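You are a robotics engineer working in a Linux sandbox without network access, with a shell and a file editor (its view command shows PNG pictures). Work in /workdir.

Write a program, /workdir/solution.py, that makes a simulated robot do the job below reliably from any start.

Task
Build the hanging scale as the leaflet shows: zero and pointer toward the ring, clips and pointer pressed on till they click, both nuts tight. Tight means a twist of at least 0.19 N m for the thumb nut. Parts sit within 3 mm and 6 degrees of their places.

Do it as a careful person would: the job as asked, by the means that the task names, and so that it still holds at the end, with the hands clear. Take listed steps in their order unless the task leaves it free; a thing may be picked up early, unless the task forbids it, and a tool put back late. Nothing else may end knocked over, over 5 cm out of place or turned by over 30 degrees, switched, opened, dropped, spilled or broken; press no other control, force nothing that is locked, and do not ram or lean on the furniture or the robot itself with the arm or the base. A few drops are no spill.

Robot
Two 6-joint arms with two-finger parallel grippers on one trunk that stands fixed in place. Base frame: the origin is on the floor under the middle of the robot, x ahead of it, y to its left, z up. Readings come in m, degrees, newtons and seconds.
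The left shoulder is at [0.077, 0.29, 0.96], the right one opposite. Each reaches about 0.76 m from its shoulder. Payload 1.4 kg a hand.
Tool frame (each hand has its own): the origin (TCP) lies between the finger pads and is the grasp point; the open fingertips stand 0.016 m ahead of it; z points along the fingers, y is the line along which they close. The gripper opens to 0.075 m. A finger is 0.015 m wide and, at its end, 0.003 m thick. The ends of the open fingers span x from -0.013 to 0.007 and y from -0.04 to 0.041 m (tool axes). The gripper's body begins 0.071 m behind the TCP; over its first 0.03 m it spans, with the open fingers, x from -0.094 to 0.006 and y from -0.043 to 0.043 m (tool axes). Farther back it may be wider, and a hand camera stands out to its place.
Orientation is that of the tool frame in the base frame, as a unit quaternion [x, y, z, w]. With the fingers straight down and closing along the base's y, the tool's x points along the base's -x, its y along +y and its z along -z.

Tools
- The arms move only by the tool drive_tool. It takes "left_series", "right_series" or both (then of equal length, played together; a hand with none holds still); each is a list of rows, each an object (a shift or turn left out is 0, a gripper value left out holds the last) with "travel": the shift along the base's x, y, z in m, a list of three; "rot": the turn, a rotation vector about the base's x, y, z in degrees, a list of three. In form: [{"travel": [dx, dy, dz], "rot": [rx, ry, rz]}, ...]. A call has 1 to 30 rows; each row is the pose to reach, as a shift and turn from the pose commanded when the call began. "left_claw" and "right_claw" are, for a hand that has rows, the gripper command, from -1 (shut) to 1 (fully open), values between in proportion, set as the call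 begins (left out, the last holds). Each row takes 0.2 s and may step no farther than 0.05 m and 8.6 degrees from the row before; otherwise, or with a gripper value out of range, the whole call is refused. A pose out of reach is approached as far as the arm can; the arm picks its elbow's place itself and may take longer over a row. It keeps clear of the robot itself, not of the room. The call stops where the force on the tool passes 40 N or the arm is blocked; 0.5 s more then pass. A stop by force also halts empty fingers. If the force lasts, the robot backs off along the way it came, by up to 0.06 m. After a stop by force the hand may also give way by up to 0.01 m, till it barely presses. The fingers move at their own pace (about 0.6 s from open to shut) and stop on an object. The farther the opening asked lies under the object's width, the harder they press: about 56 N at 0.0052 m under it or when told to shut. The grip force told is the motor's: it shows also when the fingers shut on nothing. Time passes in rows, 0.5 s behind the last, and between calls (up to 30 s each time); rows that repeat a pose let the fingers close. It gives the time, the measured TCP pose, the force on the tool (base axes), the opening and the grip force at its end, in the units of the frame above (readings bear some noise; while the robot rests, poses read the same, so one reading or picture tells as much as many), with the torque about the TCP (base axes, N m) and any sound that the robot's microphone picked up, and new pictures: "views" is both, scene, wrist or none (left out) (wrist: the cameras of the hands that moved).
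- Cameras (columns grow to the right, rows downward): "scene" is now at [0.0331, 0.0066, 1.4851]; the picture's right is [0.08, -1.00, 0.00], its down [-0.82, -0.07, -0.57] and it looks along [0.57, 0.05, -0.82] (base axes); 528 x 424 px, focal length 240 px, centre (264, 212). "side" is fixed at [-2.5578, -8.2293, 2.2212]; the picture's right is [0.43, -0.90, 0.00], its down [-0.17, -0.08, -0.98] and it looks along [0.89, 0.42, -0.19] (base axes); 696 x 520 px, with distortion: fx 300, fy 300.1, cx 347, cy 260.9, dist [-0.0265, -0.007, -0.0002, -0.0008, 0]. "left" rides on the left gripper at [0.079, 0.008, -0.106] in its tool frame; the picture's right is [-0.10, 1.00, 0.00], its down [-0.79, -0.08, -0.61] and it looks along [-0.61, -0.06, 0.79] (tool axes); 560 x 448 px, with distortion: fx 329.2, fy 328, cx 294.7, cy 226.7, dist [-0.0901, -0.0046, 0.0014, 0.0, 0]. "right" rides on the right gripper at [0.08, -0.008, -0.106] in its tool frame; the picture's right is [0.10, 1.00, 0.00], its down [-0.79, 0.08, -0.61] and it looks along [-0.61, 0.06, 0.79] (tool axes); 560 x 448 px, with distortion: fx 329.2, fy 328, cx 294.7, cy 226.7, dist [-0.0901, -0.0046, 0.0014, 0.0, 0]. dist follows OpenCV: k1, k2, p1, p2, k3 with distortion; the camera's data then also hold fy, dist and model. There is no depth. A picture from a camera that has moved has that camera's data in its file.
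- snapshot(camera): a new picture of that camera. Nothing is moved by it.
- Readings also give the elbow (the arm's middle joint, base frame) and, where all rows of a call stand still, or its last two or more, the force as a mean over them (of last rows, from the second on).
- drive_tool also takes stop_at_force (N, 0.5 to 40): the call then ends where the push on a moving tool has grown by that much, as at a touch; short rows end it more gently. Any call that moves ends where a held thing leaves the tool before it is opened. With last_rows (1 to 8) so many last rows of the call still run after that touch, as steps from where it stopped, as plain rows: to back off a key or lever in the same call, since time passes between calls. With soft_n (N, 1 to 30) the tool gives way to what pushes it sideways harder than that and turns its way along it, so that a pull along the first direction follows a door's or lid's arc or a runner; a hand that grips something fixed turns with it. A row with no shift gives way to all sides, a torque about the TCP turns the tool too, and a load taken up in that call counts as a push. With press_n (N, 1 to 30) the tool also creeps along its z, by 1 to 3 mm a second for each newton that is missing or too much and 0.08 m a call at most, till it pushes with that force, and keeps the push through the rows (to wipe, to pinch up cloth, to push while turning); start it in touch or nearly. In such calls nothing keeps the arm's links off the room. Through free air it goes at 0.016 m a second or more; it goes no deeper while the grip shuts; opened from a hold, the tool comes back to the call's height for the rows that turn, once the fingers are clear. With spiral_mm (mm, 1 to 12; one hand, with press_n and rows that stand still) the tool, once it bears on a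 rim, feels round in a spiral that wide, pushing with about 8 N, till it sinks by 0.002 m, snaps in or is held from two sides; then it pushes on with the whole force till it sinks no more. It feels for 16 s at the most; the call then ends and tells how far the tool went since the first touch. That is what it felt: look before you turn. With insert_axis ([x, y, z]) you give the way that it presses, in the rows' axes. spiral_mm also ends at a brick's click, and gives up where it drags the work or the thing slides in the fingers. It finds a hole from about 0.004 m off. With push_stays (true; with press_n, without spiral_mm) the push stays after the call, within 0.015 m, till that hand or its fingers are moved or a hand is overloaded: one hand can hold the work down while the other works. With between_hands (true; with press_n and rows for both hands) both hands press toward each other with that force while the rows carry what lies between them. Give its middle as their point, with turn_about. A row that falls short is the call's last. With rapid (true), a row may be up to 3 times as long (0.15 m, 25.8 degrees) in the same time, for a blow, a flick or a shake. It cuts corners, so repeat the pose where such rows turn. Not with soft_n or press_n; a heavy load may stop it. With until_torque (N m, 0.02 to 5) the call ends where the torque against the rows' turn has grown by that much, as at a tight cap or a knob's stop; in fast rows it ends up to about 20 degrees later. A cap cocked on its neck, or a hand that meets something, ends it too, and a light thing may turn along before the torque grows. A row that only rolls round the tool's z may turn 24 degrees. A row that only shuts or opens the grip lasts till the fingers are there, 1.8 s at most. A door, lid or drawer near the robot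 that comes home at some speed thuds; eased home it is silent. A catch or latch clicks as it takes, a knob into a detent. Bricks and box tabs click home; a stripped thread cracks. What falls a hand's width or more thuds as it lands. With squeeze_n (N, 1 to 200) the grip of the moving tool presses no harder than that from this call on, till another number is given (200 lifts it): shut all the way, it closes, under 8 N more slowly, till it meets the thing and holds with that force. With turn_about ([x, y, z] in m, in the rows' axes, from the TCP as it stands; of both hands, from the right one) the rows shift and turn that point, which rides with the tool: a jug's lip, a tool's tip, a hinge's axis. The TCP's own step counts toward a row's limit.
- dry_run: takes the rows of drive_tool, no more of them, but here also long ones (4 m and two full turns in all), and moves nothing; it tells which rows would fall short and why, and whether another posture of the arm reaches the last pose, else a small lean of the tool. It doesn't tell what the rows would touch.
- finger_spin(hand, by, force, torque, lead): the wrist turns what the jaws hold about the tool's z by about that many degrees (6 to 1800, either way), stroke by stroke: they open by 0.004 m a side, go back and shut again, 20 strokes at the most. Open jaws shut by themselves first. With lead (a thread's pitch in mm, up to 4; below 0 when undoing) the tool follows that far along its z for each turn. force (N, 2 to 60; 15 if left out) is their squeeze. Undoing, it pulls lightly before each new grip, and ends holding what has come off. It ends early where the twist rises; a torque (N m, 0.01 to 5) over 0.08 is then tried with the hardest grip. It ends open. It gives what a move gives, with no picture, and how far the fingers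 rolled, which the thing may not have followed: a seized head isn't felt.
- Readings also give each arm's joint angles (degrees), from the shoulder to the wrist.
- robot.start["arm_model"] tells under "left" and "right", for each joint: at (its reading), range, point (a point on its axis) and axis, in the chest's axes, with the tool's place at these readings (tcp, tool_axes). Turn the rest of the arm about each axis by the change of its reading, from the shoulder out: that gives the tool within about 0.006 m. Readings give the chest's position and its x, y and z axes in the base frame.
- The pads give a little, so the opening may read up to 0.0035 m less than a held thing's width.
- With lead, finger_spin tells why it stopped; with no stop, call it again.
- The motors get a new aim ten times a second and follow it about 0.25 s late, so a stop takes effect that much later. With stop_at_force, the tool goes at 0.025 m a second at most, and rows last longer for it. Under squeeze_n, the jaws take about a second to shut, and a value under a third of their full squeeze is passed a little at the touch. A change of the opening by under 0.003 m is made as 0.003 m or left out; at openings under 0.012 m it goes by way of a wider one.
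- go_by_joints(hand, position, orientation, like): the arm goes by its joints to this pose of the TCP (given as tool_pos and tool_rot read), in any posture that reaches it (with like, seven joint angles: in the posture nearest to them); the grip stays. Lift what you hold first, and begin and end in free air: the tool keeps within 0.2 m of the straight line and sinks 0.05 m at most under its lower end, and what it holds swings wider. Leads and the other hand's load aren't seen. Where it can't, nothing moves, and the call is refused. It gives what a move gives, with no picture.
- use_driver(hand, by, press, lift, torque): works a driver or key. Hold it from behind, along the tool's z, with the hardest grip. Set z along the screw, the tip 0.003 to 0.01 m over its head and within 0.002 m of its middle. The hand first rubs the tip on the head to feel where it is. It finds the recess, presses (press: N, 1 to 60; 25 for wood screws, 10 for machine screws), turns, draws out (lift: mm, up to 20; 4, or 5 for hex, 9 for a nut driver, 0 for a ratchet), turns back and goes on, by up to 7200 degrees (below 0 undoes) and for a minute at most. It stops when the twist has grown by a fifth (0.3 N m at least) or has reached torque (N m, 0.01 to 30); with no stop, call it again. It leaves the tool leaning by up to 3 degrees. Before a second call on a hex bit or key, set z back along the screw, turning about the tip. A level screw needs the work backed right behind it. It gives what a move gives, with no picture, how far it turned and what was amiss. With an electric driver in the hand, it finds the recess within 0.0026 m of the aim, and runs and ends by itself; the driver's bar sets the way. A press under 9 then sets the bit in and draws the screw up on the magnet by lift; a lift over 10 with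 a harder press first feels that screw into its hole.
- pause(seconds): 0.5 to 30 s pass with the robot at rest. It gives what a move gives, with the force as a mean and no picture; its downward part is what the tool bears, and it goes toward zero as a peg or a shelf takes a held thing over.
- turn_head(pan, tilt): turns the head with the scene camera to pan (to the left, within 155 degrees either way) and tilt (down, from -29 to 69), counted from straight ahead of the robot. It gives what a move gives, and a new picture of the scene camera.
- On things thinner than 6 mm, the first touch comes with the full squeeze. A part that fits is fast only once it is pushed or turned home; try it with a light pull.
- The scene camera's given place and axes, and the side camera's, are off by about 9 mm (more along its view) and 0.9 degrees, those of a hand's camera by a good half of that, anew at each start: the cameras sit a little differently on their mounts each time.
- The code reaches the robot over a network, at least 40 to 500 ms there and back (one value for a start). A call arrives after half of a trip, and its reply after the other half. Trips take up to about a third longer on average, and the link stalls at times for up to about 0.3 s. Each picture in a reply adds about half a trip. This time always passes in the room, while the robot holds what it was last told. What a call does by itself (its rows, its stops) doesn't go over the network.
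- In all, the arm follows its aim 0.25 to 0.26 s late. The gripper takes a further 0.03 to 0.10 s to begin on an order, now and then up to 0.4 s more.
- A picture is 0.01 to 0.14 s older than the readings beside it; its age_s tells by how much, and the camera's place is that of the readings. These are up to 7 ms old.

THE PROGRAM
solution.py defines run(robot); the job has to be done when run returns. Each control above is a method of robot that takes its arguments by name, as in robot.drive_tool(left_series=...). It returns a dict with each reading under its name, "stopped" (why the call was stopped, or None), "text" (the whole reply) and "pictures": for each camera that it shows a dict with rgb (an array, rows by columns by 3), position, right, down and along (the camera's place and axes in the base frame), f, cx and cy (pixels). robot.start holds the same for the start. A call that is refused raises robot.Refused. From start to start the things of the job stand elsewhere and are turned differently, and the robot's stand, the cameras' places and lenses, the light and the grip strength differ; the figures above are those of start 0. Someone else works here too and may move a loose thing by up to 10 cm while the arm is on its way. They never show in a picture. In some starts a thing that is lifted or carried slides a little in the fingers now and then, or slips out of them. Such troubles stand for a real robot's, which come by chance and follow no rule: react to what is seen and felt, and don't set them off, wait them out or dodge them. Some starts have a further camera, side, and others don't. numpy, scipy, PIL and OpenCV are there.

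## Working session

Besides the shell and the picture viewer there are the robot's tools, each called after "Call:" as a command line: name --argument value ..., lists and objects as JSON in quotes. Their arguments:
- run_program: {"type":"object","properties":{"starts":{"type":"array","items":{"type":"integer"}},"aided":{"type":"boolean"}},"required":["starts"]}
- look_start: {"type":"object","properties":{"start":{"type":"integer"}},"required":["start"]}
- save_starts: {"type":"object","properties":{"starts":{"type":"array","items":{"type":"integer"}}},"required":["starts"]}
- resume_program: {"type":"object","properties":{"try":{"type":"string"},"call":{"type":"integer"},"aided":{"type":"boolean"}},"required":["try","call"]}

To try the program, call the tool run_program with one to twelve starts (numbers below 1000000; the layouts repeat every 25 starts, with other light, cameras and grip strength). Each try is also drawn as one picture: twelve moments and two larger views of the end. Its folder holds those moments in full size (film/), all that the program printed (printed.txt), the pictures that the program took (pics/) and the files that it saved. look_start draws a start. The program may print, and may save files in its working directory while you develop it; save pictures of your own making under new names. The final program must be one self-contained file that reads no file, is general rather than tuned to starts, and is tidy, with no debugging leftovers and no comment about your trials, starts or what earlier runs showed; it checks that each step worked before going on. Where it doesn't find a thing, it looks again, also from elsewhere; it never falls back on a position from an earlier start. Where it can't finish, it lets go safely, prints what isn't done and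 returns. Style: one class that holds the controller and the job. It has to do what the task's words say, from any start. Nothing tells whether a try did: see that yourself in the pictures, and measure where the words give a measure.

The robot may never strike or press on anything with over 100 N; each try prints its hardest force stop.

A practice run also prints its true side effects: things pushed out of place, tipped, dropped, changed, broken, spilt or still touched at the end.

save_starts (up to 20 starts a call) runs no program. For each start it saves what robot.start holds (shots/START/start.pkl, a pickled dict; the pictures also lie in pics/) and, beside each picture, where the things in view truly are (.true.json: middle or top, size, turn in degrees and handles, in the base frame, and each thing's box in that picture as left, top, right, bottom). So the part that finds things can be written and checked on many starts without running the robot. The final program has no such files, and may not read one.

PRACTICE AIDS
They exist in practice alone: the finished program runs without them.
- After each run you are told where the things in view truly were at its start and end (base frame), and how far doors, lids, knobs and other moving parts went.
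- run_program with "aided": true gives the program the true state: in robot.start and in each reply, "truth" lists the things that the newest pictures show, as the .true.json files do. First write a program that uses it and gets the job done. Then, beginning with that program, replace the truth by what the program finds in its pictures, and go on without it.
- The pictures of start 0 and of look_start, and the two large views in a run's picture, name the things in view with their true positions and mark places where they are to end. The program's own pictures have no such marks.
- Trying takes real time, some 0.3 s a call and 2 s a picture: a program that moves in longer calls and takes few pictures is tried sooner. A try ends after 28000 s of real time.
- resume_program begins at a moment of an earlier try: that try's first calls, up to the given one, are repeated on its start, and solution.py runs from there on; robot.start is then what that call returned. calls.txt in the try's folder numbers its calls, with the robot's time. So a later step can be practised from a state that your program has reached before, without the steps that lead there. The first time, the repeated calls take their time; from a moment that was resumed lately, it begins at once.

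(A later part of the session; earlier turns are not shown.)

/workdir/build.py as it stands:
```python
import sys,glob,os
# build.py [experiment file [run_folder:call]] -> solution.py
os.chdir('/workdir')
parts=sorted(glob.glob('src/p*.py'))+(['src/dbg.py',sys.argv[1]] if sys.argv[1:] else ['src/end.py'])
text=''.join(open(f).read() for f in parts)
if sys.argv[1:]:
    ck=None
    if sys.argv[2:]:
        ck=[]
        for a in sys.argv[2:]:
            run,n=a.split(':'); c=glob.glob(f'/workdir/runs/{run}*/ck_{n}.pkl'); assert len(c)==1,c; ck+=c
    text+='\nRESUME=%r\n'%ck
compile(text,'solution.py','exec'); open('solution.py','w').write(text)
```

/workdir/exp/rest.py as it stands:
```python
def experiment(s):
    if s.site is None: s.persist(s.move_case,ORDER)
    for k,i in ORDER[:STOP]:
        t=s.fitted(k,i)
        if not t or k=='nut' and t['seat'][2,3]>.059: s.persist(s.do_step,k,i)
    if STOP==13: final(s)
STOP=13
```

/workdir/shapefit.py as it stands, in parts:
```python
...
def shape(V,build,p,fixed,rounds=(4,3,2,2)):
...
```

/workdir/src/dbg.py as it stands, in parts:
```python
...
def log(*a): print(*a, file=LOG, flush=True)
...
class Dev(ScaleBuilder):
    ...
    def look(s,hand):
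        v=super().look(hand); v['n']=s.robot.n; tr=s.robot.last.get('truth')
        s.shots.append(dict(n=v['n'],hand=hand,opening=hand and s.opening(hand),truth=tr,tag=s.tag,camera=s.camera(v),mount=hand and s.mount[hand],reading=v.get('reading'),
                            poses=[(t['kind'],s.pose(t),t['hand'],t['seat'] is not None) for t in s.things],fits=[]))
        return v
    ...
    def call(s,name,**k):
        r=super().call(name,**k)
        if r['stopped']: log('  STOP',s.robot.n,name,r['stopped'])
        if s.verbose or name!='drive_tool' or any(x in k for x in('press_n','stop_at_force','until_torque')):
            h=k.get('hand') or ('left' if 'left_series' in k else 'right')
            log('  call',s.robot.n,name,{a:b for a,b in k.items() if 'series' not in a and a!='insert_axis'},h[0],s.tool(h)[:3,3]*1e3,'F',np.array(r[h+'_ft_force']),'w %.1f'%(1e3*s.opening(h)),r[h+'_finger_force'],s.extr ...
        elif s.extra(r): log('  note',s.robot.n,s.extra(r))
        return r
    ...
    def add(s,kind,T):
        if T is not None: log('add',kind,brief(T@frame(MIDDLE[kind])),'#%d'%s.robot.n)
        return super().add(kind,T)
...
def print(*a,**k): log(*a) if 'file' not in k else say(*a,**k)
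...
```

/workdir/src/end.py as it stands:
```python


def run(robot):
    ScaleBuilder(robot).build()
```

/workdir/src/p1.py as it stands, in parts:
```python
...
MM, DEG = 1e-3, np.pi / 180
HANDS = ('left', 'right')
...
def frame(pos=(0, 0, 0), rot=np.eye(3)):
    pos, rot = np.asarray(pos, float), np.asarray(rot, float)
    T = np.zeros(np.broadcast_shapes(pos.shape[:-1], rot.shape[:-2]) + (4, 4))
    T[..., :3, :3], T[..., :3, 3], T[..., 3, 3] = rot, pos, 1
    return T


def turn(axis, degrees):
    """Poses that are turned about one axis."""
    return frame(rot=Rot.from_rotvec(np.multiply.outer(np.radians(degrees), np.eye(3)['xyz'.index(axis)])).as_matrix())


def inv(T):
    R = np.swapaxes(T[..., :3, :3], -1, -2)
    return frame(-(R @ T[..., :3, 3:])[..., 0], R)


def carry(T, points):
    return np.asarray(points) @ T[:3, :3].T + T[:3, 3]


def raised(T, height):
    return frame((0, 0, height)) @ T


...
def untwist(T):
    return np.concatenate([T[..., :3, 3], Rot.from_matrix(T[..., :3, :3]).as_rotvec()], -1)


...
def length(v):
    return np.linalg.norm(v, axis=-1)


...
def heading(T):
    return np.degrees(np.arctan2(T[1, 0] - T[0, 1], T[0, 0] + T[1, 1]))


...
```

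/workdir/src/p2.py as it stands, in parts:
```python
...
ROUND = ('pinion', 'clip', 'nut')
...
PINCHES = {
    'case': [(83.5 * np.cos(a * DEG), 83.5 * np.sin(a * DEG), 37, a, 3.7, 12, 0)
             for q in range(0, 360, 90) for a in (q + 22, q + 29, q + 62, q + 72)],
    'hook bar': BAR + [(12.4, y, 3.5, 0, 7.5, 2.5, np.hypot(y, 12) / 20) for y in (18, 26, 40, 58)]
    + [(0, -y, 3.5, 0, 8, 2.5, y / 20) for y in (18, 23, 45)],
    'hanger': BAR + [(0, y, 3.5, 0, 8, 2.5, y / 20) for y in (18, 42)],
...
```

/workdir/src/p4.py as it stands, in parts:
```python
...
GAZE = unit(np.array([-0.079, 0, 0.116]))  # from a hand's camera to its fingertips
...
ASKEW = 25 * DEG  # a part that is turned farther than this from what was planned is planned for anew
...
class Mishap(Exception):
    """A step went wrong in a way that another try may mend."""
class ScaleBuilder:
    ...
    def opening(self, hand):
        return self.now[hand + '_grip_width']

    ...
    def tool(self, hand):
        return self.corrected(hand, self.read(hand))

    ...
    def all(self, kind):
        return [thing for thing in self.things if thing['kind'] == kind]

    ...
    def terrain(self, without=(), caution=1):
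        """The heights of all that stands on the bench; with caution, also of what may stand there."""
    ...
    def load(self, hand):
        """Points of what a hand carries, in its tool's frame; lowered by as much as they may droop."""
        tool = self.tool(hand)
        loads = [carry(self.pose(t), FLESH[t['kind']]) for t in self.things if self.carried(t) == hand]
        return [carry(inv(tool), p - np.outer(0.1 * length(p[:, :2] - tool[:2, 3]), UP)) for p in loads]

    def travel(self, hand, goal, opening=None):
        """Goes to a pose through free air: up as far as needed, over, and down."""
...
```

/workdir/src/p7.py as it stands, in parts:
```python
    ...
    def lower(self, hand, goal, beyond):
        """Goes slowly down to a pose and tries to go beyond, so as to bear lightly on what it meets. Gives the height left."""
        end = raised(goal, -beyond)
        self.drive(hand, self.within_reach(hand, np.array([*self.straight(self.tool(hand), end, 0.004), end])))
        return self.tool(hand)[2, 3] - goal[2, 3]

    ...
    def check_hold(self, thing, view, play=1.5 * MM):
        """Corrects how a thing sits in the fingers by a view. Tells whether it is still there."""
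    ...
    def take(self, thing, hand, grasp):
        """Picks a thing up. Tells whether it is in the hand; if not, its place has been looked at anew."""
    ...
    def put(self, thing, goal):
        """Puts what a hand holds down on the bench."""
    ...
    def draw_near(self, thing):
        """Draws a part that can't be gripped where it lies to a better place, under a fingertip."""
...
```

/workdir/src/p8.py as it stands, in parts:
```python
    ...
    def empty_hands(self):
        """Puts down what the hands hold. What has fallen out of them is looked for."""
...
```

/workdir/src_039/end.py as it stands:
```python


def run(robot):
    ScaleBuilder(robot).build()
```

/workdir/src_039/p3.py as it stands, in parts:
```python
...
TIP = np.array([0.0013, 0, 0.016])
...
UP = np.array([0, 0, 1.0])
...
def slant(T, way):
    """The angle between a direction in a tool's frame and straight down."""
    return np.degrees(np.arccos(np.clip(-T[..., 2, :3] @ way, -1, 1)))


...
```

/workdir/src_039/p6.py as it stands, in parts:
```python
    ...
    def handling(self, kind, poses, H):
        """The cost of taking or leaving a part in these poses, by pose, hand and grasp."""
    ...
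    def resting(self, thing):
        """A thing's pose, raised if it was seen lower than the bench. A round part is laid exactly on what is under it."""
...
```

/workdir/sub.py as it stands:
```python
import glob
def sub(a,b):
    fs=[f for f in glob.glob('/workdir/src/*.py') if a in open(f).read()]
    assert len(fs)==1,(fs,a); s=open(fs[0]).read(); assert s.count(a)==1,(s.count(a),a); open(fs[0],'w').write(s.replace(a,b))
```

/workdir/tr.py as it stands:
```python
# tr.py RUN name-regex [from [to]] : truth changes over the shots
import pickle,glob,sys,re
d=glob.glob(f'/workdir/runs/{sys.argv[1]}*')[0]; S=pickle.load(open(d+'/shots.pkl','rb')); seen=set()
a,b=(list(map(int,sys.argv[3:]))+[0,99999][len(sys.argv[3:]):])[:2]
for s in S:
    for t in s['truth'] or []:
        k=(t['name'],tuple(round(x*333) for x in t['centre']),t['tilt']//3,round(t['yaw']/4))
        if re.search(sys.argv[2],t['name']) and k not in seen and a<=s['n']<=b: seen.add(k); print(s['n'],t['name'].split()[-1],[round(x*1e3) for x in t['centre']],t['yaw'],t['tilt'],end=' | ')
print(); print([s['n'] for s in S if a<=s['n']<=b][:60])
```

```bash
cd /workdir && grep -vE "^  see" runs/040_start101/log.txt | awk '/> cap/{exit} 1' | cut -c1-140 | tail -32; grep -E "see #80[0-9]" runs/040_start101/log.txt | cut -c1-100 | head -12; sed -n '803,808p' runs/040_start101/calls.txt | cut -c1-200; python - <<'E'
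import pickle
S=pickle.load(open('/workdir/runs/040_start101/shots.pkl','rb')); print([(m['n'],m['tag']) for m in S][:24])
E
```

```text
<route inf left 0 tilt 0 from [687.9 280.8 739.6] h87.9 t0.1 to None cpu 0.0
> draw_near cover [call 742]
  bear 751 [-2.7  3.  -7. ] moved [ 2.1 -0.9 -0.5 -0.6 -0.4  0.2] F [3.2 0.9 0.3] 
> seek cover [call 752]
add cover [625.7 308.2 751.4] h61.0 t0.2 #754
> route cover [call 754]
<route 1.8 left 0 tilt 0 from [625.6 308.2 739.8] h61.0 t0.2 to None cpu 0.0
> take cover [call 754]
  lower left 5.4 Fz 11.7
  grip w 34.8
> seek cover [call 765]
add cover [626.1 311.5 751.3] h61.4 t0.3 #767
< take False
> route cover [call 767]
<route 1.8 left 58 tilt 0 from [626.1 311.5 739.8] h-118.6 t0.3 to None cpu 0.0
> take cover [call 767]
< take False
> route cover [call 769]
<route 5.5 left 48 tilt 31 from [638.2 312.8 740.9] h-118.2 t0.7 to [522.3 516.3 739.4] h150.0 t0.0 cpu 0.3
> take cover [call 769]
  lower left -1.0 Fz 5.0
  grip w 23.8
< take True
> put cover [call 782]
  lower left 3.3 Fz 2.4
  grip w 41.8
> route cover [call 792]
<route 2.6 left 58 tilt 1 from [528.  514.3 740.5] h150.3 t0.5 to None cpu 0.0
> take cover [call 792]
  lower left 2.4 Fz 9.3
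  grip w 23.8
< take True
  see #804 l cover 0.32 74 [ 0.   0.  -0.  -0.3 -0.4 -0.1]
  see #804 l cover 0.32 74 [ 1.1 -0.  -1.3 -0.2 -0.8  0.1]
  see #804 l cover 0.35 82 [ 0.2  0.3 -4.3  1.2  0.9 -0. ]
  see #804 l cover 0.29 66 [ 0.3 -0.2  3.7 -0.9 -2.5 -0.2]
  see #804 l cover 0.44 100 [-1.1  0.5 -8.2  3.5  2.5 -0.5]
  see #804 l cover 0.23 60 [ 0.8 -0.3  7.6 -2.2 -3.  -0.1]
  see #804 l cover 0.61 144 [ -1.1  -0.8 -12.    0.6   5.7  -0.4]
  see #804 l cover 0.74 175 [ -0.8   0.4 -14.9   3.    6.    0. ]
  see #804 l cover 0.31 67 [-0.  -2.7 10.  -4.7 -5.4 -1.3]
  see #804 l cover 0.54 125 [  0.6   0.2 -23.7   5.5   9.2   0.4]
  see #804 l cover 0.23 57 [ -3.6  -1.6  28.1  -8.9 -12.6  -2. ]
  see #804 l cover 0.24 59 [-3.6 -1.3 -0.5 -1.   1.1 -1.6]
803 1522.1 s drive_tool
804 1522.2 s snapshot
805 1529.8 s drive_tool
806 1532.0 s drive_tool
807 1533.0 s drive_tool
808 1535.3 s drive_tool
[(745, 'draw_near'), (754, 'seek'), (756, 'take'), (759, 'take'), (767, 'seek'), (769, 'take'), (772, 'take'), (775, 'take'), (782, 'take'), (786, 'put'), (792, 'put'), (795, 'take'), (797, 'take'), (804, 'take'), (813, 'seek'), (816, 'seek'), (818, 'seek'), (821, 'seek'), (823, 'seek'), (825, 'seek'), (827, 'seek'), (830, 'seek'), (833, 'seek'), (836, 'seek')]
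```

```bash
cd /workdir && python ov.py 040_start101 3 420 759:cover 769:cover 782:cover 797:cover 804:cover 813:-; python tr.py 040_start101 cover | cut -c1-150 | head -20
```

```text
745 cover [685, 278, 755] 88.0 0 | 754 cover [625, 308, 755] 62.0 0 | 782 cover [624, 305, 771] 62.0 5 | 786 cover [525, 521, 773] -30.0 7 | 792 cover
[745, 754, 756, 759, 767, 769, 772, 775, 782, 786, 792, 795, 797, 804, 813, 816, 818, 821, 823, 825, 827, 830, 833, 836, 838, 841, 844, 847, 849, 852,
```

View /workdir/v/a.png

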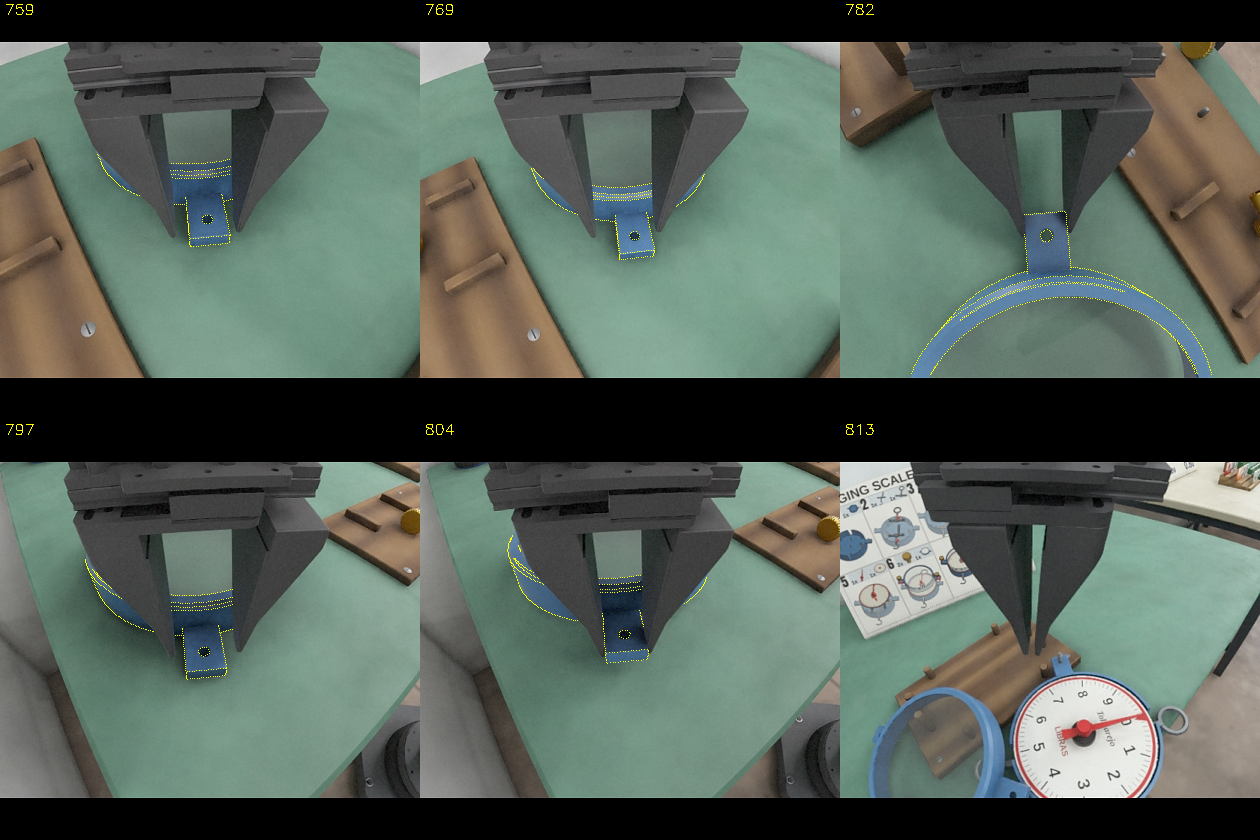

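```bash
cd /workdir && cat > exp/ear.py <<'E'
PINCHES['cover']=[(k*x, 0, 5, 90, 24.4, 4, 0) for k in (1,-1) for x in (95,100,105,111)]
def tt(s):
    t=[t for t in s.shots[-1]['truth'] if 'cover' in t['name']]
    return t[0]['tilt'] if t else None
def experiment(s):
    c=s.all('cover')[0]; s.draw_near(c); done=set(); g=s.grasps['cover']
    def key(i):
        G=g['tool'][i]; tip=carry(G,TIP); k=np.sign(tip[0])
        return (int(min((95,100,105,111),key=lambda x:abs(x*MM-abs(carry(G,TIP-4*MM*UP)[0])))), int(round(np.degrees(np.arcsin(-k*G[0,2])))), int(np.sign(k*G[0,0])))
    home=None
    for n in range(17):
        cost=s.handling('cover',s.resting(c)[None],s.terrain([c]))[0]
        opts=[(cost[h,i]+sum(3*np.exp(-((key(i)[0]-d[0])/7)**2-((key(i)[1]-d[1])/18)**2) for d in done),h,i) for h in (0,1) for i in range(cost.shape[1]) if cost[h,i]<7 and key(i) not in done]
        _,h,i=min(opts); hand=HANDS[h]
        if not n: log('feasible',sorted({key(o[2]) for o in opts}))
        c['T']=s.resting(c); T=c['T']
        if not s.take(c,hand,i): log('RES',key(i),'not taken'); continue
        done.add(key(i)); a=tt(s); tool=s.tool(hand); tip=carry(inv(c['hold']),TIP)*1e3
        try:
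            s.travel(hand,raised(tool,0.09)); s.travel(hand,raised(tool,0.03)); s.travel(hand,raised(tool,0.09)); s.check_hold(c,s.look(hand))
            log('RES',key(i),'tip',tip,'tilt',a,tt(s),'force',s.now[hand+'_finger_force'],'w %.1f'%(1e3*s.opening(hand)))
            s.put(c,frame((0.53,0.50,s.bench))@turn('z',heading(T)+(0 if n else 0)) if np.isfinite(s.handling('cover',(frame((0.53,0.50,s.bench))@turn('z',heading(T)))[None],s.terrain())[0,h,i]) and 0 else T)
        except Mishap as m:
            log('RES',key(i),'tip',tip,'tilt',a,'LOST'); s.empty_hands()
E
python build.py exp/ear.py 039_start101:742
```

```text
(no output)
```

Call:
resume_program --try "runs/039_start101" --call 742 --aided true

```text
start 101: the program ran to its end; ended at 1884 s after 354 calls; force stops 0; side effects: none; picture: runs/041_start101/film.png
truly, at the start (base frame, m): ring hanger middle [0.38, -0.341, 0.748], turned 132.0 degrees; hook bar middle [0.61, -0.223, 0.748], turned 91.0 degrees; coil spring middle [0.504, -0.358, 0.746], turned 180.0 degrees; coil spring middle [0.409, -0.163, 0.746], turned -175.0 degrees; brass pinion middle [0.47, 0.145, 0.778], turned -90.0 degrees; bearing bridge middle [0.47, 0.292, 0.76], turned -90.0 degrees; scale dial middle [0.635, -0.494, 0.745], turned -101.0 degrees; glazed cover middle [0.685, 0.278, 0.755], turned 88.0 degrees; scale pointer middle [0.703, -0.332, 0.746], turned -81.0 degrees; push clip middle [0.473, 0.478, 0.746], turned 177.0 degrees; thumb nut middle [0.429, 0.288, 0.761], turned -94.0 degrees; push clip middle [0.447, 0.033, 0.746], turned 124.0 degrees; thumb nut middle [0.371, 0.15, 0.753], turned 180.0 degrees; scale case middle [0.575, -0.05, 0.791], turned -90.0 degrees
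truly, at the end (base frame, m): ring hanger middle [0.356, -0.161, 0.752], turned 150.0 degrees; scale dial middle [0.403, -0.08, 0.787], turned 151.0 degrees; glazed cover middle [0.631, 0.336, 0.755], turned 58.0 degrees; scale pointer middle [0.391, -0.1, 0.803], turned 149.0 degrees; thumb nut middle [0.429, 0.288, 0.761], turned -94.0 degrees; thumb nut middle [0.371, 0.15, 0.753], turned 180.0 degrees; scale case middle [0.402, -0.081, 0.773], turned 150.0 degrees
92 views, clock 1883 calls 1096 cpu 31 MB 156
```

```bash
cd /workdir && grep -E "^RES|lower left|Error" runs/041_start101/log.txt | cut -c1-110 | awk '/lower/{l=l" "$3"/"$5; next} {print $0 " |" l; l=""}'
```

```text
RES (111, 30, -1) tip [-108.2    1.2    3.6] tilt 2 3 force 51.0 w 23.8 | -1.1/6.0
RES (95, 30, -1) tip [-93.4   1.4   3.4] tilt 2 2 force 51.1 w 23.8 | 0.3/1.2 -2.2/5.2
RES (105, 7, -1) tip [-102.5    1.5    0.9] tilt 1 1 force 50.6 w 23.8 | -2.9/0.6 -0.8/4.3
RES (95, 7, -1) tip [-93.9   1.1   0.3] tilt 1 1 force 50.9 w 23.8 | -1.4/0.5 -1.2/5.6
RES (111, -8, -1) tip [-112.     2.     0.6] tilt 2 3 force 51.1 w 23.8 | -3.6/1.4 -1.9/3.8
RES (105, 38, 1) tip [-103.9   -0.2    4.9] tilt 2 2 force 51.2 w 23.8 | -2.7/1.0 0.0/5.8
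RES (95, 45, 1) tip [-93.3   0.    5.1] tilt 1 1 force 51.3 w 23.5 | -0.1/0.5 -0.1/5.9
RES (111, 15, -1) tip [-109.9    0.4    2.6] tilt 1 1 force 50.7 w 23.8 | -1.9/1.1 -1.6/4.4
RES (95, -8, -1) tip [-92.7   1.7   4.6] tilt 8 24 force 51.0 w 23.8 | -2.1/1.8 -0.3/2.6
RES (111, 45, 1) tip [-107.8    0.3    4.9] tilt 1 2 force 50.9 w 23.8 | 2.9/2.8 -0.7/6.0
RES (105, -23, -1) not taken | -3.0/2.3
RES (105, -15, -1) not taken |
RES (105, -8, -1) tip [-105.9    1.8    1.1] tilt 2 2 force 51.0 w 23.8 | -2.0/6.6
RES (100, 22, -1) tip [-98.8   1.    2.7] tilt 1 1 force 50.5 w 23.8 | -2.0/0.8 -2.4/4.0
RES (100, 50, 1) not taken | -2.1/3.1 7.6/9.1
RES (100, 45, 1) tip [-94.9  -0.7   5. ] tilt 1 1 force 51.1 w 23.8 | -0.3/5.7
RES (95, 15, -1) tip [-93.4   0.4   1.7] tilt 1 2 force 51.1 w 23.8 | -1.3/1.0 -1.7/4.6
```

```bash
cd /workdir && cat > ed.tmp.py <<'E'
from sub import sub
sub("'cover': [(x, 0, 5, 90, 24.4, 4, 0) for x in (-111, -104, 104, 111)],","'cover': [(x, 0, 5, 90, 24.4, 4, 3 * (abs(x) > 105)) for x in (-108, -102, 102, 108)],")
sub("""            costs += list(cost + 2.5 * (inv(G)[:, 0, 3] < -0.012) * (kind not in ('case', 'cover')))
""","""            hidden = (inv(G)[:, 0, 3] < -0.012) & (kind != 'case') & ((kind != 'cover') | (G[:, 2, 2] < -0.95))  # by the fingers
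            costs += list(cost + 2.5 * hidden)
""")
sub("""        cost = (np.maximum(slant(tools, GAZE) - 37, 0) / 8) ** 2 + (tilt""","""        glancing = np.maximum(slant(tools, GAZE) - (62 if kind == 'cover' else 37), 0)
        cost = (glancing / 8) ** 2 + (tilt""")
sub("""(1 if kind in ROUND + ('case', 'bridge') else 4) * MM)
        if left < 3.5 * MM:""","""(1 if kind in ROUND + ('case', 'bridge') else 6 if kind == 'cover' else 4) * MM)
        if left < 3.5 * MM:""")
sub("""                    if length(untwist(thing['hold'] @ G)[3:]) > ASKEW:
                        raise Mishap(f'the {kind} is held the wrong way')
                    return True
                self.lower(""","""                    turned = length(untwist(thing['hold'] @ G)[3:])
                    if turned > ASKEW:
                        raise Mishap(f'the {kind} is held the wrong way')
                    if kind != 'cover' or turned < SAG:
                        return True
                self.lower(""")
sub("NUDGES = ","SAG = 4 * DEG  # a cover that droops farther than this is not held firmly\nNUDGES = ")
E
python ed.tmp.py; python build.py exp/rest.py 039_start101:742 039_start105:1058 039_start104:828
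```

```text
(no output)
```

Call:
resume_program --try "runs/039_start101" --call 742 --aided true

```text
start 101: the program ran to its end; ended at 2311 s after 502 calls; force stops 0; side effects: none; picture: runs/042_start101/film.png
truly, at the start (base frame, m): ring hanger middle [0.38, -0.341, 0.748], turned 132.0 degrees; hook bar middle [0.61, -0.223, 0.748], turned 91.0 degrees; coil spring middle [0.504, -0.358, 0.746], turned 180.0 degrees; coil spring middle [0.409, -0.163, 0.746], turned -175.0 degrees; brass pinion middle [0.47, 0.145, 0.778], turned -90.0 degrees; bearing bridge middle [0.47, 0.292, 0.76], turned -90.0 degrees; scale dial middle [0.635, -0.494, 0.745], turned -101.0 degrees; glazed cover middle [0.685, 0.278, 0.755], turned 88.0 degrees; scale pointer middle [0.703, -0.332, 0.746], turned -81.0 degrees; push clip middle [0.473, 0.478, 0.746], turned 177.0 degrees; thumb nut middle [0.429, 0.288, 0.761], turned -94.0 degrees; push clip middle [0.447, 0.033, 0.746], turned 124.0 degrees; thumb nut middle [0.371, 0.15, 0.753], turned 180.0 degrees; scale case middle [0.575, -0.05, 0.791], turned -90.0 degrees
truly, at the end (base frame, m): ring hanger middle [0.393, -0.273, 0.752], turned 171.0 degrees; hook bar middle [0.414, -0.121, 0.752], turned 172.0 degrees; coil spring middle [0.373, -0.18, 0.753], turned -8.0 degrees; scale dial middle [0.407, -0.182, 0.787], turned 172.0 degrees; glazed cover middle [0.407, -0.182, 0.801], turned -8.0 degrees; scale pointer middle [0.403, -0.203, 0.803], turned 172.0 degrees; thumb nut middle [0.511, -0.196, 0.818], turned 146.0 degrees; thumb nut middle [0.371, 0.15, 0.753], turned 180.0 degrees; scale case middle [0.406, -0.181, 0.773], turned 172.0 degrees
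ERR RuntimeError('no nut found')
166 views, clock 2311 calls 1244 cpu 45 MB 267
```

```bash
cd /workdir && grep -vE "^  see" runs/042_start101/log.txt | grep -E "offset|<route|take|cap|Trying|RELEASE|FINAL|Error|call [0-9]+ drive|STOP|lower" | cut -c1-130 | head -60
```

```text
<route inf left 0 tilt 8 from [687.9 280.8 739.6] h87.9 t0.1 to None cpu 0.0
<route inf left 0 tilt 8 from [687.9 280.8 739.6] h87.9 t0.1 to None cpu 0.0
<route inf left 0 tilt 8 from [687.9 280.8 739.6] h87.9 t0.1 to None cpu 0.0
<route 8.2 left 38 tilt 15 from [629.5 310.2 739.8] h-117.7 t0.3 to None cpu 0.3
> take cover [call 753]
  lower left -1.1 Fz 7.9
< take True
> cap cover [call 763]
  offset #765 [ 3.5 31.2 41.   0.3  3.2  0.5] true [ 4.  31.2 41.   0.   3. ]
  offset #769 [-3.   0.  42.7  0.5  4.8 -0.1] true [-2.2 -0.1 42.   0.   4. ]
  offset #773 [ 0.1  0.6 30.9 -0.1  3.6  0.3] true [ 0.4  1.4 31.   0.   3. ]
  call 776 drive_tool {'press_n': 4} l [312.5 -28.2 806.7] F [-0.9 -0.2  1.1] w 23.8 51.1 
  offset #777 [-0.4 -0.  11.  -0.2  4.4  0.1] true [ 0.  0. 11.  0.  4.]
  lower left 1.3 Fz 5.7
  offset #783 [-1.3 -0.9  0.9 -0.1 -0.7 -0.4] true [-0.5  0.9  1.   0.   1. ]
RELEASE cover #786 est [-1.6 -0.2  0.3] true [-0.5  0.9  0.   0.   0. ]
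CHECKPOINT cap ('cover', 0) 786 t=1487
<route 6.5 left 31 tilt 38 from [426.8 273.6 759.5] h177.4 t90.0 to [378.3  60.3 739.4] h0.0 t0.0 cpu 0.6
<route 12.8 left 40 tilt 30 from [356.  151.1 752.1] h88.3 t90.0 to [446.5 430.  752.1] h-150.0 t90.0 cpu 0.6
<route 6.5 left 31 tilt 38 from [426.8 273.6 759.5] h177.4 t90.0 to [378.3  60.3 739.4] h0.0 t0.0 cpu 0.6
> take nut [call 786]
  lower left -0.6 Fz 2.8
< take True
  lower left -2.7 Fz 2.5
<route 0.0 right 24 tilt 0 from [380.7  62.  739.4] h-120.0 t0.0 to None cpu 0.0
> take nut [call 804]
  lower left 0.5 Fz 2.4
< take True
  offset #818 [-1.4 -1.2 21.4 -0.1  1.4 -0. ] true [ 2.1 -2.5 17.5 -0.   1. ]
  offset #821 [-0.3 -0.8 14.8 -0.2  0.1  0.1] true [ 3.9 -1.4 11.5 -0.   1. ]
  call 822 drive_tool {'press_n': 3} r [ 472.2 -121.8  851.8] F [4.2 2.7 4.8] w 24.7 50.5 
  offset #823 [-0.8 -0.4  2.4 -0.1  0.1 -0.1] true [ 3.9 -1.4 -0.5 -0.   1. ]
  offset #827 [ 1.8 -0.8 19.8 -0.3  0.2 -0.1] true [ 5.2 -1.1 18.2 -0.   1. ]
  offset #829 [ 0.7  0.7 17.5 -0.3  0.5 -0.4] true [ 3.3  0.1 15.2 -0.   1. ]
  offset #831 [-0.5  0.8  8.8 -0.1  0.2 -0.5] true [ 3.3  0.1  6.2 -0.   1. ]
  offset #835 [-1.  -0.7  7.9  0.   0.4 -0.4] true [ 2.1 -1.8  6.2 -0.   1. ]
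  offset #839 [ 1.5  2.8  7.3  0.  -0.  -0.8] true [ 4.5  2.   5.2 -0.   1. ]
  offset #842 [ 0.5 -0.5  8.5  0.1  0.1 -0.6] true [ 2.9 -1.3  7.2 -0.   1. ]
  offset #846 [ 0.4 -0.1  9.3 -0.   0.2 -0.8] true [ 3.3  0.1  7.2 -0.   1. ]
  call 847 drive_tool {'press_n': 4} r [ 494.9 -136.7  842.5] F [-2.6 -1.3  5.9] w 24.7 51.7 
  offset #848 [ 0.6 -0.   6.1  0.1  0.4 -0.5] true [ 3.8 -0.8  5.2 -0.   1. ]
  offset #851 [ 1.6 -1.3  6.6 -0.2  0.1 -0.2] true [ 4.3 -1.6  5.2 -0.   1. ]
  offset #855 [ 0.1  0.8  8.9  0.  -0.  -0.4] true [ 3.3  0.1  6.2 -0.   1. ]
  offset #859 [ 1.2  1.9  6.1  0.1 -0.2 -0.1] true [ 3.6  1.5  5.2 -0.   2. ]
  offset #862 [-0.2 -0.4  9.5  0.4 -0.1 -0. ] true [ 2.4 -0.4  8.2 -0.   2. ]
  offset #866 [-0.8  0.8  9.3  0.2 -0.2 -0.1] true [ 2.4 -0.4  7.2 -0.   2. ]
  call 870 drive_tool {'press_n': 4} r [ 496.8 -137.3  842.5] F [-0.7 -0.3  4.9] w 24.7 51.1 
  offset #871 [-1.2 -0.2  6.6  0.   0.3  0.2] true [ 1.6 -0.9  5.2 -0.   1. ]
  offset #874 [-0.6 -0.2  6.9  0.2  0.  -0. ] true [ 2.4 -0.4  5.2 -0.   2. ]
  offset #878 [ 1.2  2.   6.9  0.  -0.1 -0.3] true [ 3.6  1.5  5.2 -0.   2. ]
  offset #882 [ 1.4 -0.   9.7  0.3 -0.3 -0.2] true [ 3.8 -0.8  8.2 -0.   2. ]
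  offset #886 [ 0.8 -0.7  8.7 -0.2 -0.5 -0.6] true [ 4.3 -1.6  5.2 -0.   2. ]
  offset #890 [-0.  -3.1 10.5 -0.4 -0.2 -0.2] true [ 1.7 -3.2  9.2 -0.   1. ]
  call 894 drive_tool {'press_n': 4} r [ 494.5 -138.2  842.6] F [-0.3  0.8  5.5] w 24.7 51.5 
  offset #895 [ 0.3  1.1  7.7 -0.7  0.1 -0.1] true [ 3.3  0.1  5.2 -0.   1. ]
  offset #897 [ 0.6 -0.4  6.1  0.4 -0.5  0.1] true [ 2.8 -0.8  5.2 -0.   2. ]
  offset #901 [-0.3  0.   8.6  0.2 -0.3 -0. ] true [ 2.8 -0.8  6.2 -0.   2. ]
  call 902 drive_tool {'press_n': 4} r [ 494.8 -139.   842.7] F [4.  2.8 7.7] w 24.7 50.4 
  offset #903 [ 1.   1.5  6.3  0.2 -0.3  0.1] true [ 3.6  1.5  5.2 -0.   2. ]
  offset #906 [ 0.6  0.8  7.5  0.1 -0.2 -0.1] true [ 4.3  0.1  5.2 -0.   2. ]
```

```bash
cd /workdir; grep -E "see #(823|846|866) " runs/042_start101/log.txt | cut -c1-100; python ov.py 042_start101 2 600 846:nut 846:nut:90; grep -vE "^  see" runs/042_start101/log.txt | grep -E "^> |Trying|RELEASE|CHECK|Error" | cut -c1-100 | tail -n +12 | tr '\n' ';' | cut -c1-1500
```

```text
  see #823 r nut 0.46 41 [-0.1 -0.  -0.  -0.  -0.   0. ]
  see #823 r nut 0.49 44 [-0.3  0.1 -0.4  0.  -0.   0. ]
  see #823 r case 0.57 466 [ 0.1 -0.3 -0.7 -0.1 -0.2  0.1]
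  see #846 r nut 0.57 46 [-0.1 -0.3 -0.1  0.  -0.  -0. ]
  see #846 r nut 0.59 51 [-0.4 -0.8 -0.2  0.   0.  -0.1]
  see #846 r case 0.55 344 [-0.3 -0.2 -0.6 -0.   0.1  0.2]
  see #866 r nut 0.56 49 [-0.   0.   0.1  0.   0.  -0. ]
  see #866 r nut 0.55 48 [ 0.1 -0.1  0.4  0.   0.  -0.1]
  see #866 r case 0.55 333 [-0.9  0.6 -0.4 -0.2  0.1  0.3]
  see #866 r case 0.55 336 [-1.2  0.6 -0.6 -0.2  0.2  0.3]
> fit_part nut 0 [call 786];> route nut [call 786];> route nut [call 786];> route nut [call 786];> take nut [call 786];> put nut [call 795];> route nut [call 804];> take nut [call 804];> gauge nut [call 816];> insert nut [call 825];Trying again: the nut does not go on.;> empty_hands [call 953];> put nut [call 954];> seek_case [call 962];> fit_part nut 0 [call 964];> route nut [call 964];> route nut [call 964];> route nut [call 964];> take nut [call 964];> gauge nut [call 975];> insert nut [call 987];RELEASE nut #1015 est [-0.6 -0.6 -0.1] true [ 0.2  1.3  0.2 -0.   0. ];> tighten 0 [call 1015];> seek nut [call 1053];RELEASE nut #1244 est None true [-0.1  0.2  1.5 -0.   0. ];    raise RuntimeError(f'no {kind} found');RuntimeError: no nut found;    raise RuntimeError(f'no {kind} found');RuntimeError: no nut found;
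```

View /workdir/v/a.png

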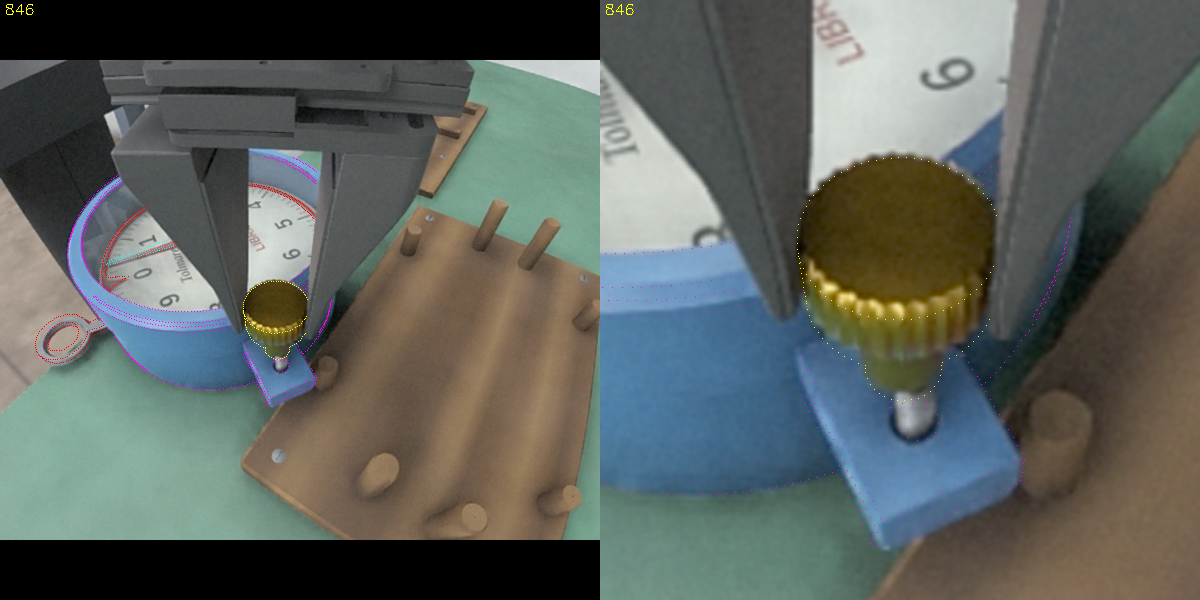

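```bash
cd /workdir && awk '/> tighten/{p=1} p' runs/042_start101/log.txt | head -42 | cut -c1-170; python tr.py 042_start101 "case|nut" 1010 1060 | cut -c1-600
```

```text
> tighten 0 [call 1015]
  see #1017 r case 0.61 434 [-0.7  1.6 -1.4  0.3  0.3  0.5]
  grip w 24.2
  call 1021 drive_tool {'until_torque': 0.2} r [ 504.9 -135.4  833. ] F [ 3.4 -1.2  5.2] w 24.2 51.1 
  grip w 24.5
  call 1026 drive_tool {'until_torque': 0.2} r [ 504.2 -135.7  833.2] F [9.2 2.2 4.8] w 24.5 51.3 
  see #1028 r case 0.6 350 [ 0.4 -1.9  0.9  0.5 -0.   0.1]
  grip w 25.0
  call 1032 drive_tool {'until_torque': 0.2} r [ 500.2 -138.3  834.3] F [10.  4.  5.] w 24.7 51.2 
  grip w 24.2
  call 1037 drive_tool {'until_torque': 0.2} r [ 501.1 -138.3  833.8] F [4.9 2.5 5.7] w 24.2 51.0 
  see #1039 r case 0.14 108 [ 3.9  0.9 -2.   0.2  0.5  0.5]
  see #1039 r case 0.41 285 [  1.5 -16.9  -2.9  -0.2  -0.6   1.5]
  grip w 0.0
  grip w 12.7
  see #1045 r case 0.07 56 [ 3.5  2.4 -1.9  0.1  0.1  1.5]
  see #1045 r case 0.1 84 [20.5  7.2 -6.5  1.4  0.1  1.4]
  see #1047 r case 0.09 55 [ 5.1  3.7 -2.  -0.   0.  -0.2]
  see #1047 r case 0.09 58 [ 5.4  5.1 -1.3 -0.  -0.3 -0.4]
  see #1050 r case 0.07 46 [-1.6  4.1  1.2 -0.2 -0.   0. ]
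  see #1050 r case 0.09 43 [11.4  7.7 -3.1 -0.2  0.1 -1.1]
  see #1053 r case 0.09 93 [ 0.3 -2.9 -6.4  0.1 -0.2  0.5]
  see #1053 r case 0.27 251 [ -1.8 -14.2  -8.6  -3.9   0.2   1.6]
> seek nut [call 1053]
RELEASE nut #1244 est None true [-0.1  0.2  1.5 -0.   0. ]
Traceback (most recent call last):
  File "solution.py", line 2118, in _persist
    try: ScaleBuilder.persist(s,step,*a)
         ~~~~~~~~~~~~~~~~~~~~^^^^^^^^^^^
  File "solution.py", line 1986, in persist
    return step(*arguments)
  File "solution.py", line 1960, in do_step
    self.tighten(index)
    ~~~~~~~~~~~~^^^^^^^
  File "solution.py", line 2088, in f
    r=getattr(ScaleBuilder,name)(s,*a,**k)
  File "solution.py", line 1884, in tighten
    self.release(nut, seat, tight)
    ~~~~~~~~~~~~^^^^^^^^^^^^^^^^^^
  File "solution.py", line 2113, in _release
    try: r=ScaleBuilder.release(s,thing,seat,*a)
           ~~~~~~~~~~~~~~~~~~~~^^^^^^^^^^^^^^^^^
1010 nut [493, -136, 825] 61.0 1 | 1010 nut [371, 150, 753] 180.0 63 | 1010 case [403, -81, 773] 149.0 0 | 1012 nut [494, -135, 818] 61.0 0 | 1012 case [403, -81, 773] 150.0 0 | 1028 nut [494, -135, 818] -106.0 0 | 1039 nut [504, -137, 818] 149.0 0 | 1039 case [406, -97, 773] 158.0 0 | 1045 nut [515, -153, 818] 177.0 0 | 1045 case [410, -164, 773] -174.0 0 | 
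[1010, 1012, 1015, 1017, 1028, 1039, 1045, 1047, 1050, 1053, 1055, 1057, 1059]
```

```bash
cd /workdir && python ov.py 042_start101 2 520 1017:case 1028:case 1039:case 1045:-; sed -n '1016,1046p' runs/042_start101/calls.txt | awk '{printf "%s:%s ", $1,$2}'
```

```text
1016:1727.4 1017:1727.5 1018:1728.6 1019:1729.4 1020:1730.7 1021:1735.5 1022:1740.2 1023:1741.0 1024:1741.8 1025:1743.1 1026:1746.9 1027:1751.6 1028:1751.7 1029:1752.8 1030:1753.6 1031:1754.9 1032:1759.5 1033:1764.2 1034:1765.0 1035:1765.8 1036:1767.1 1037:1771.7 1038:1776.4 1039:1776.5 1040:1777.8 1041:1778.7 1042:1780.1 1043:1781.4 1044:1783.2 1045:1783.4 1046:1785.6 
```

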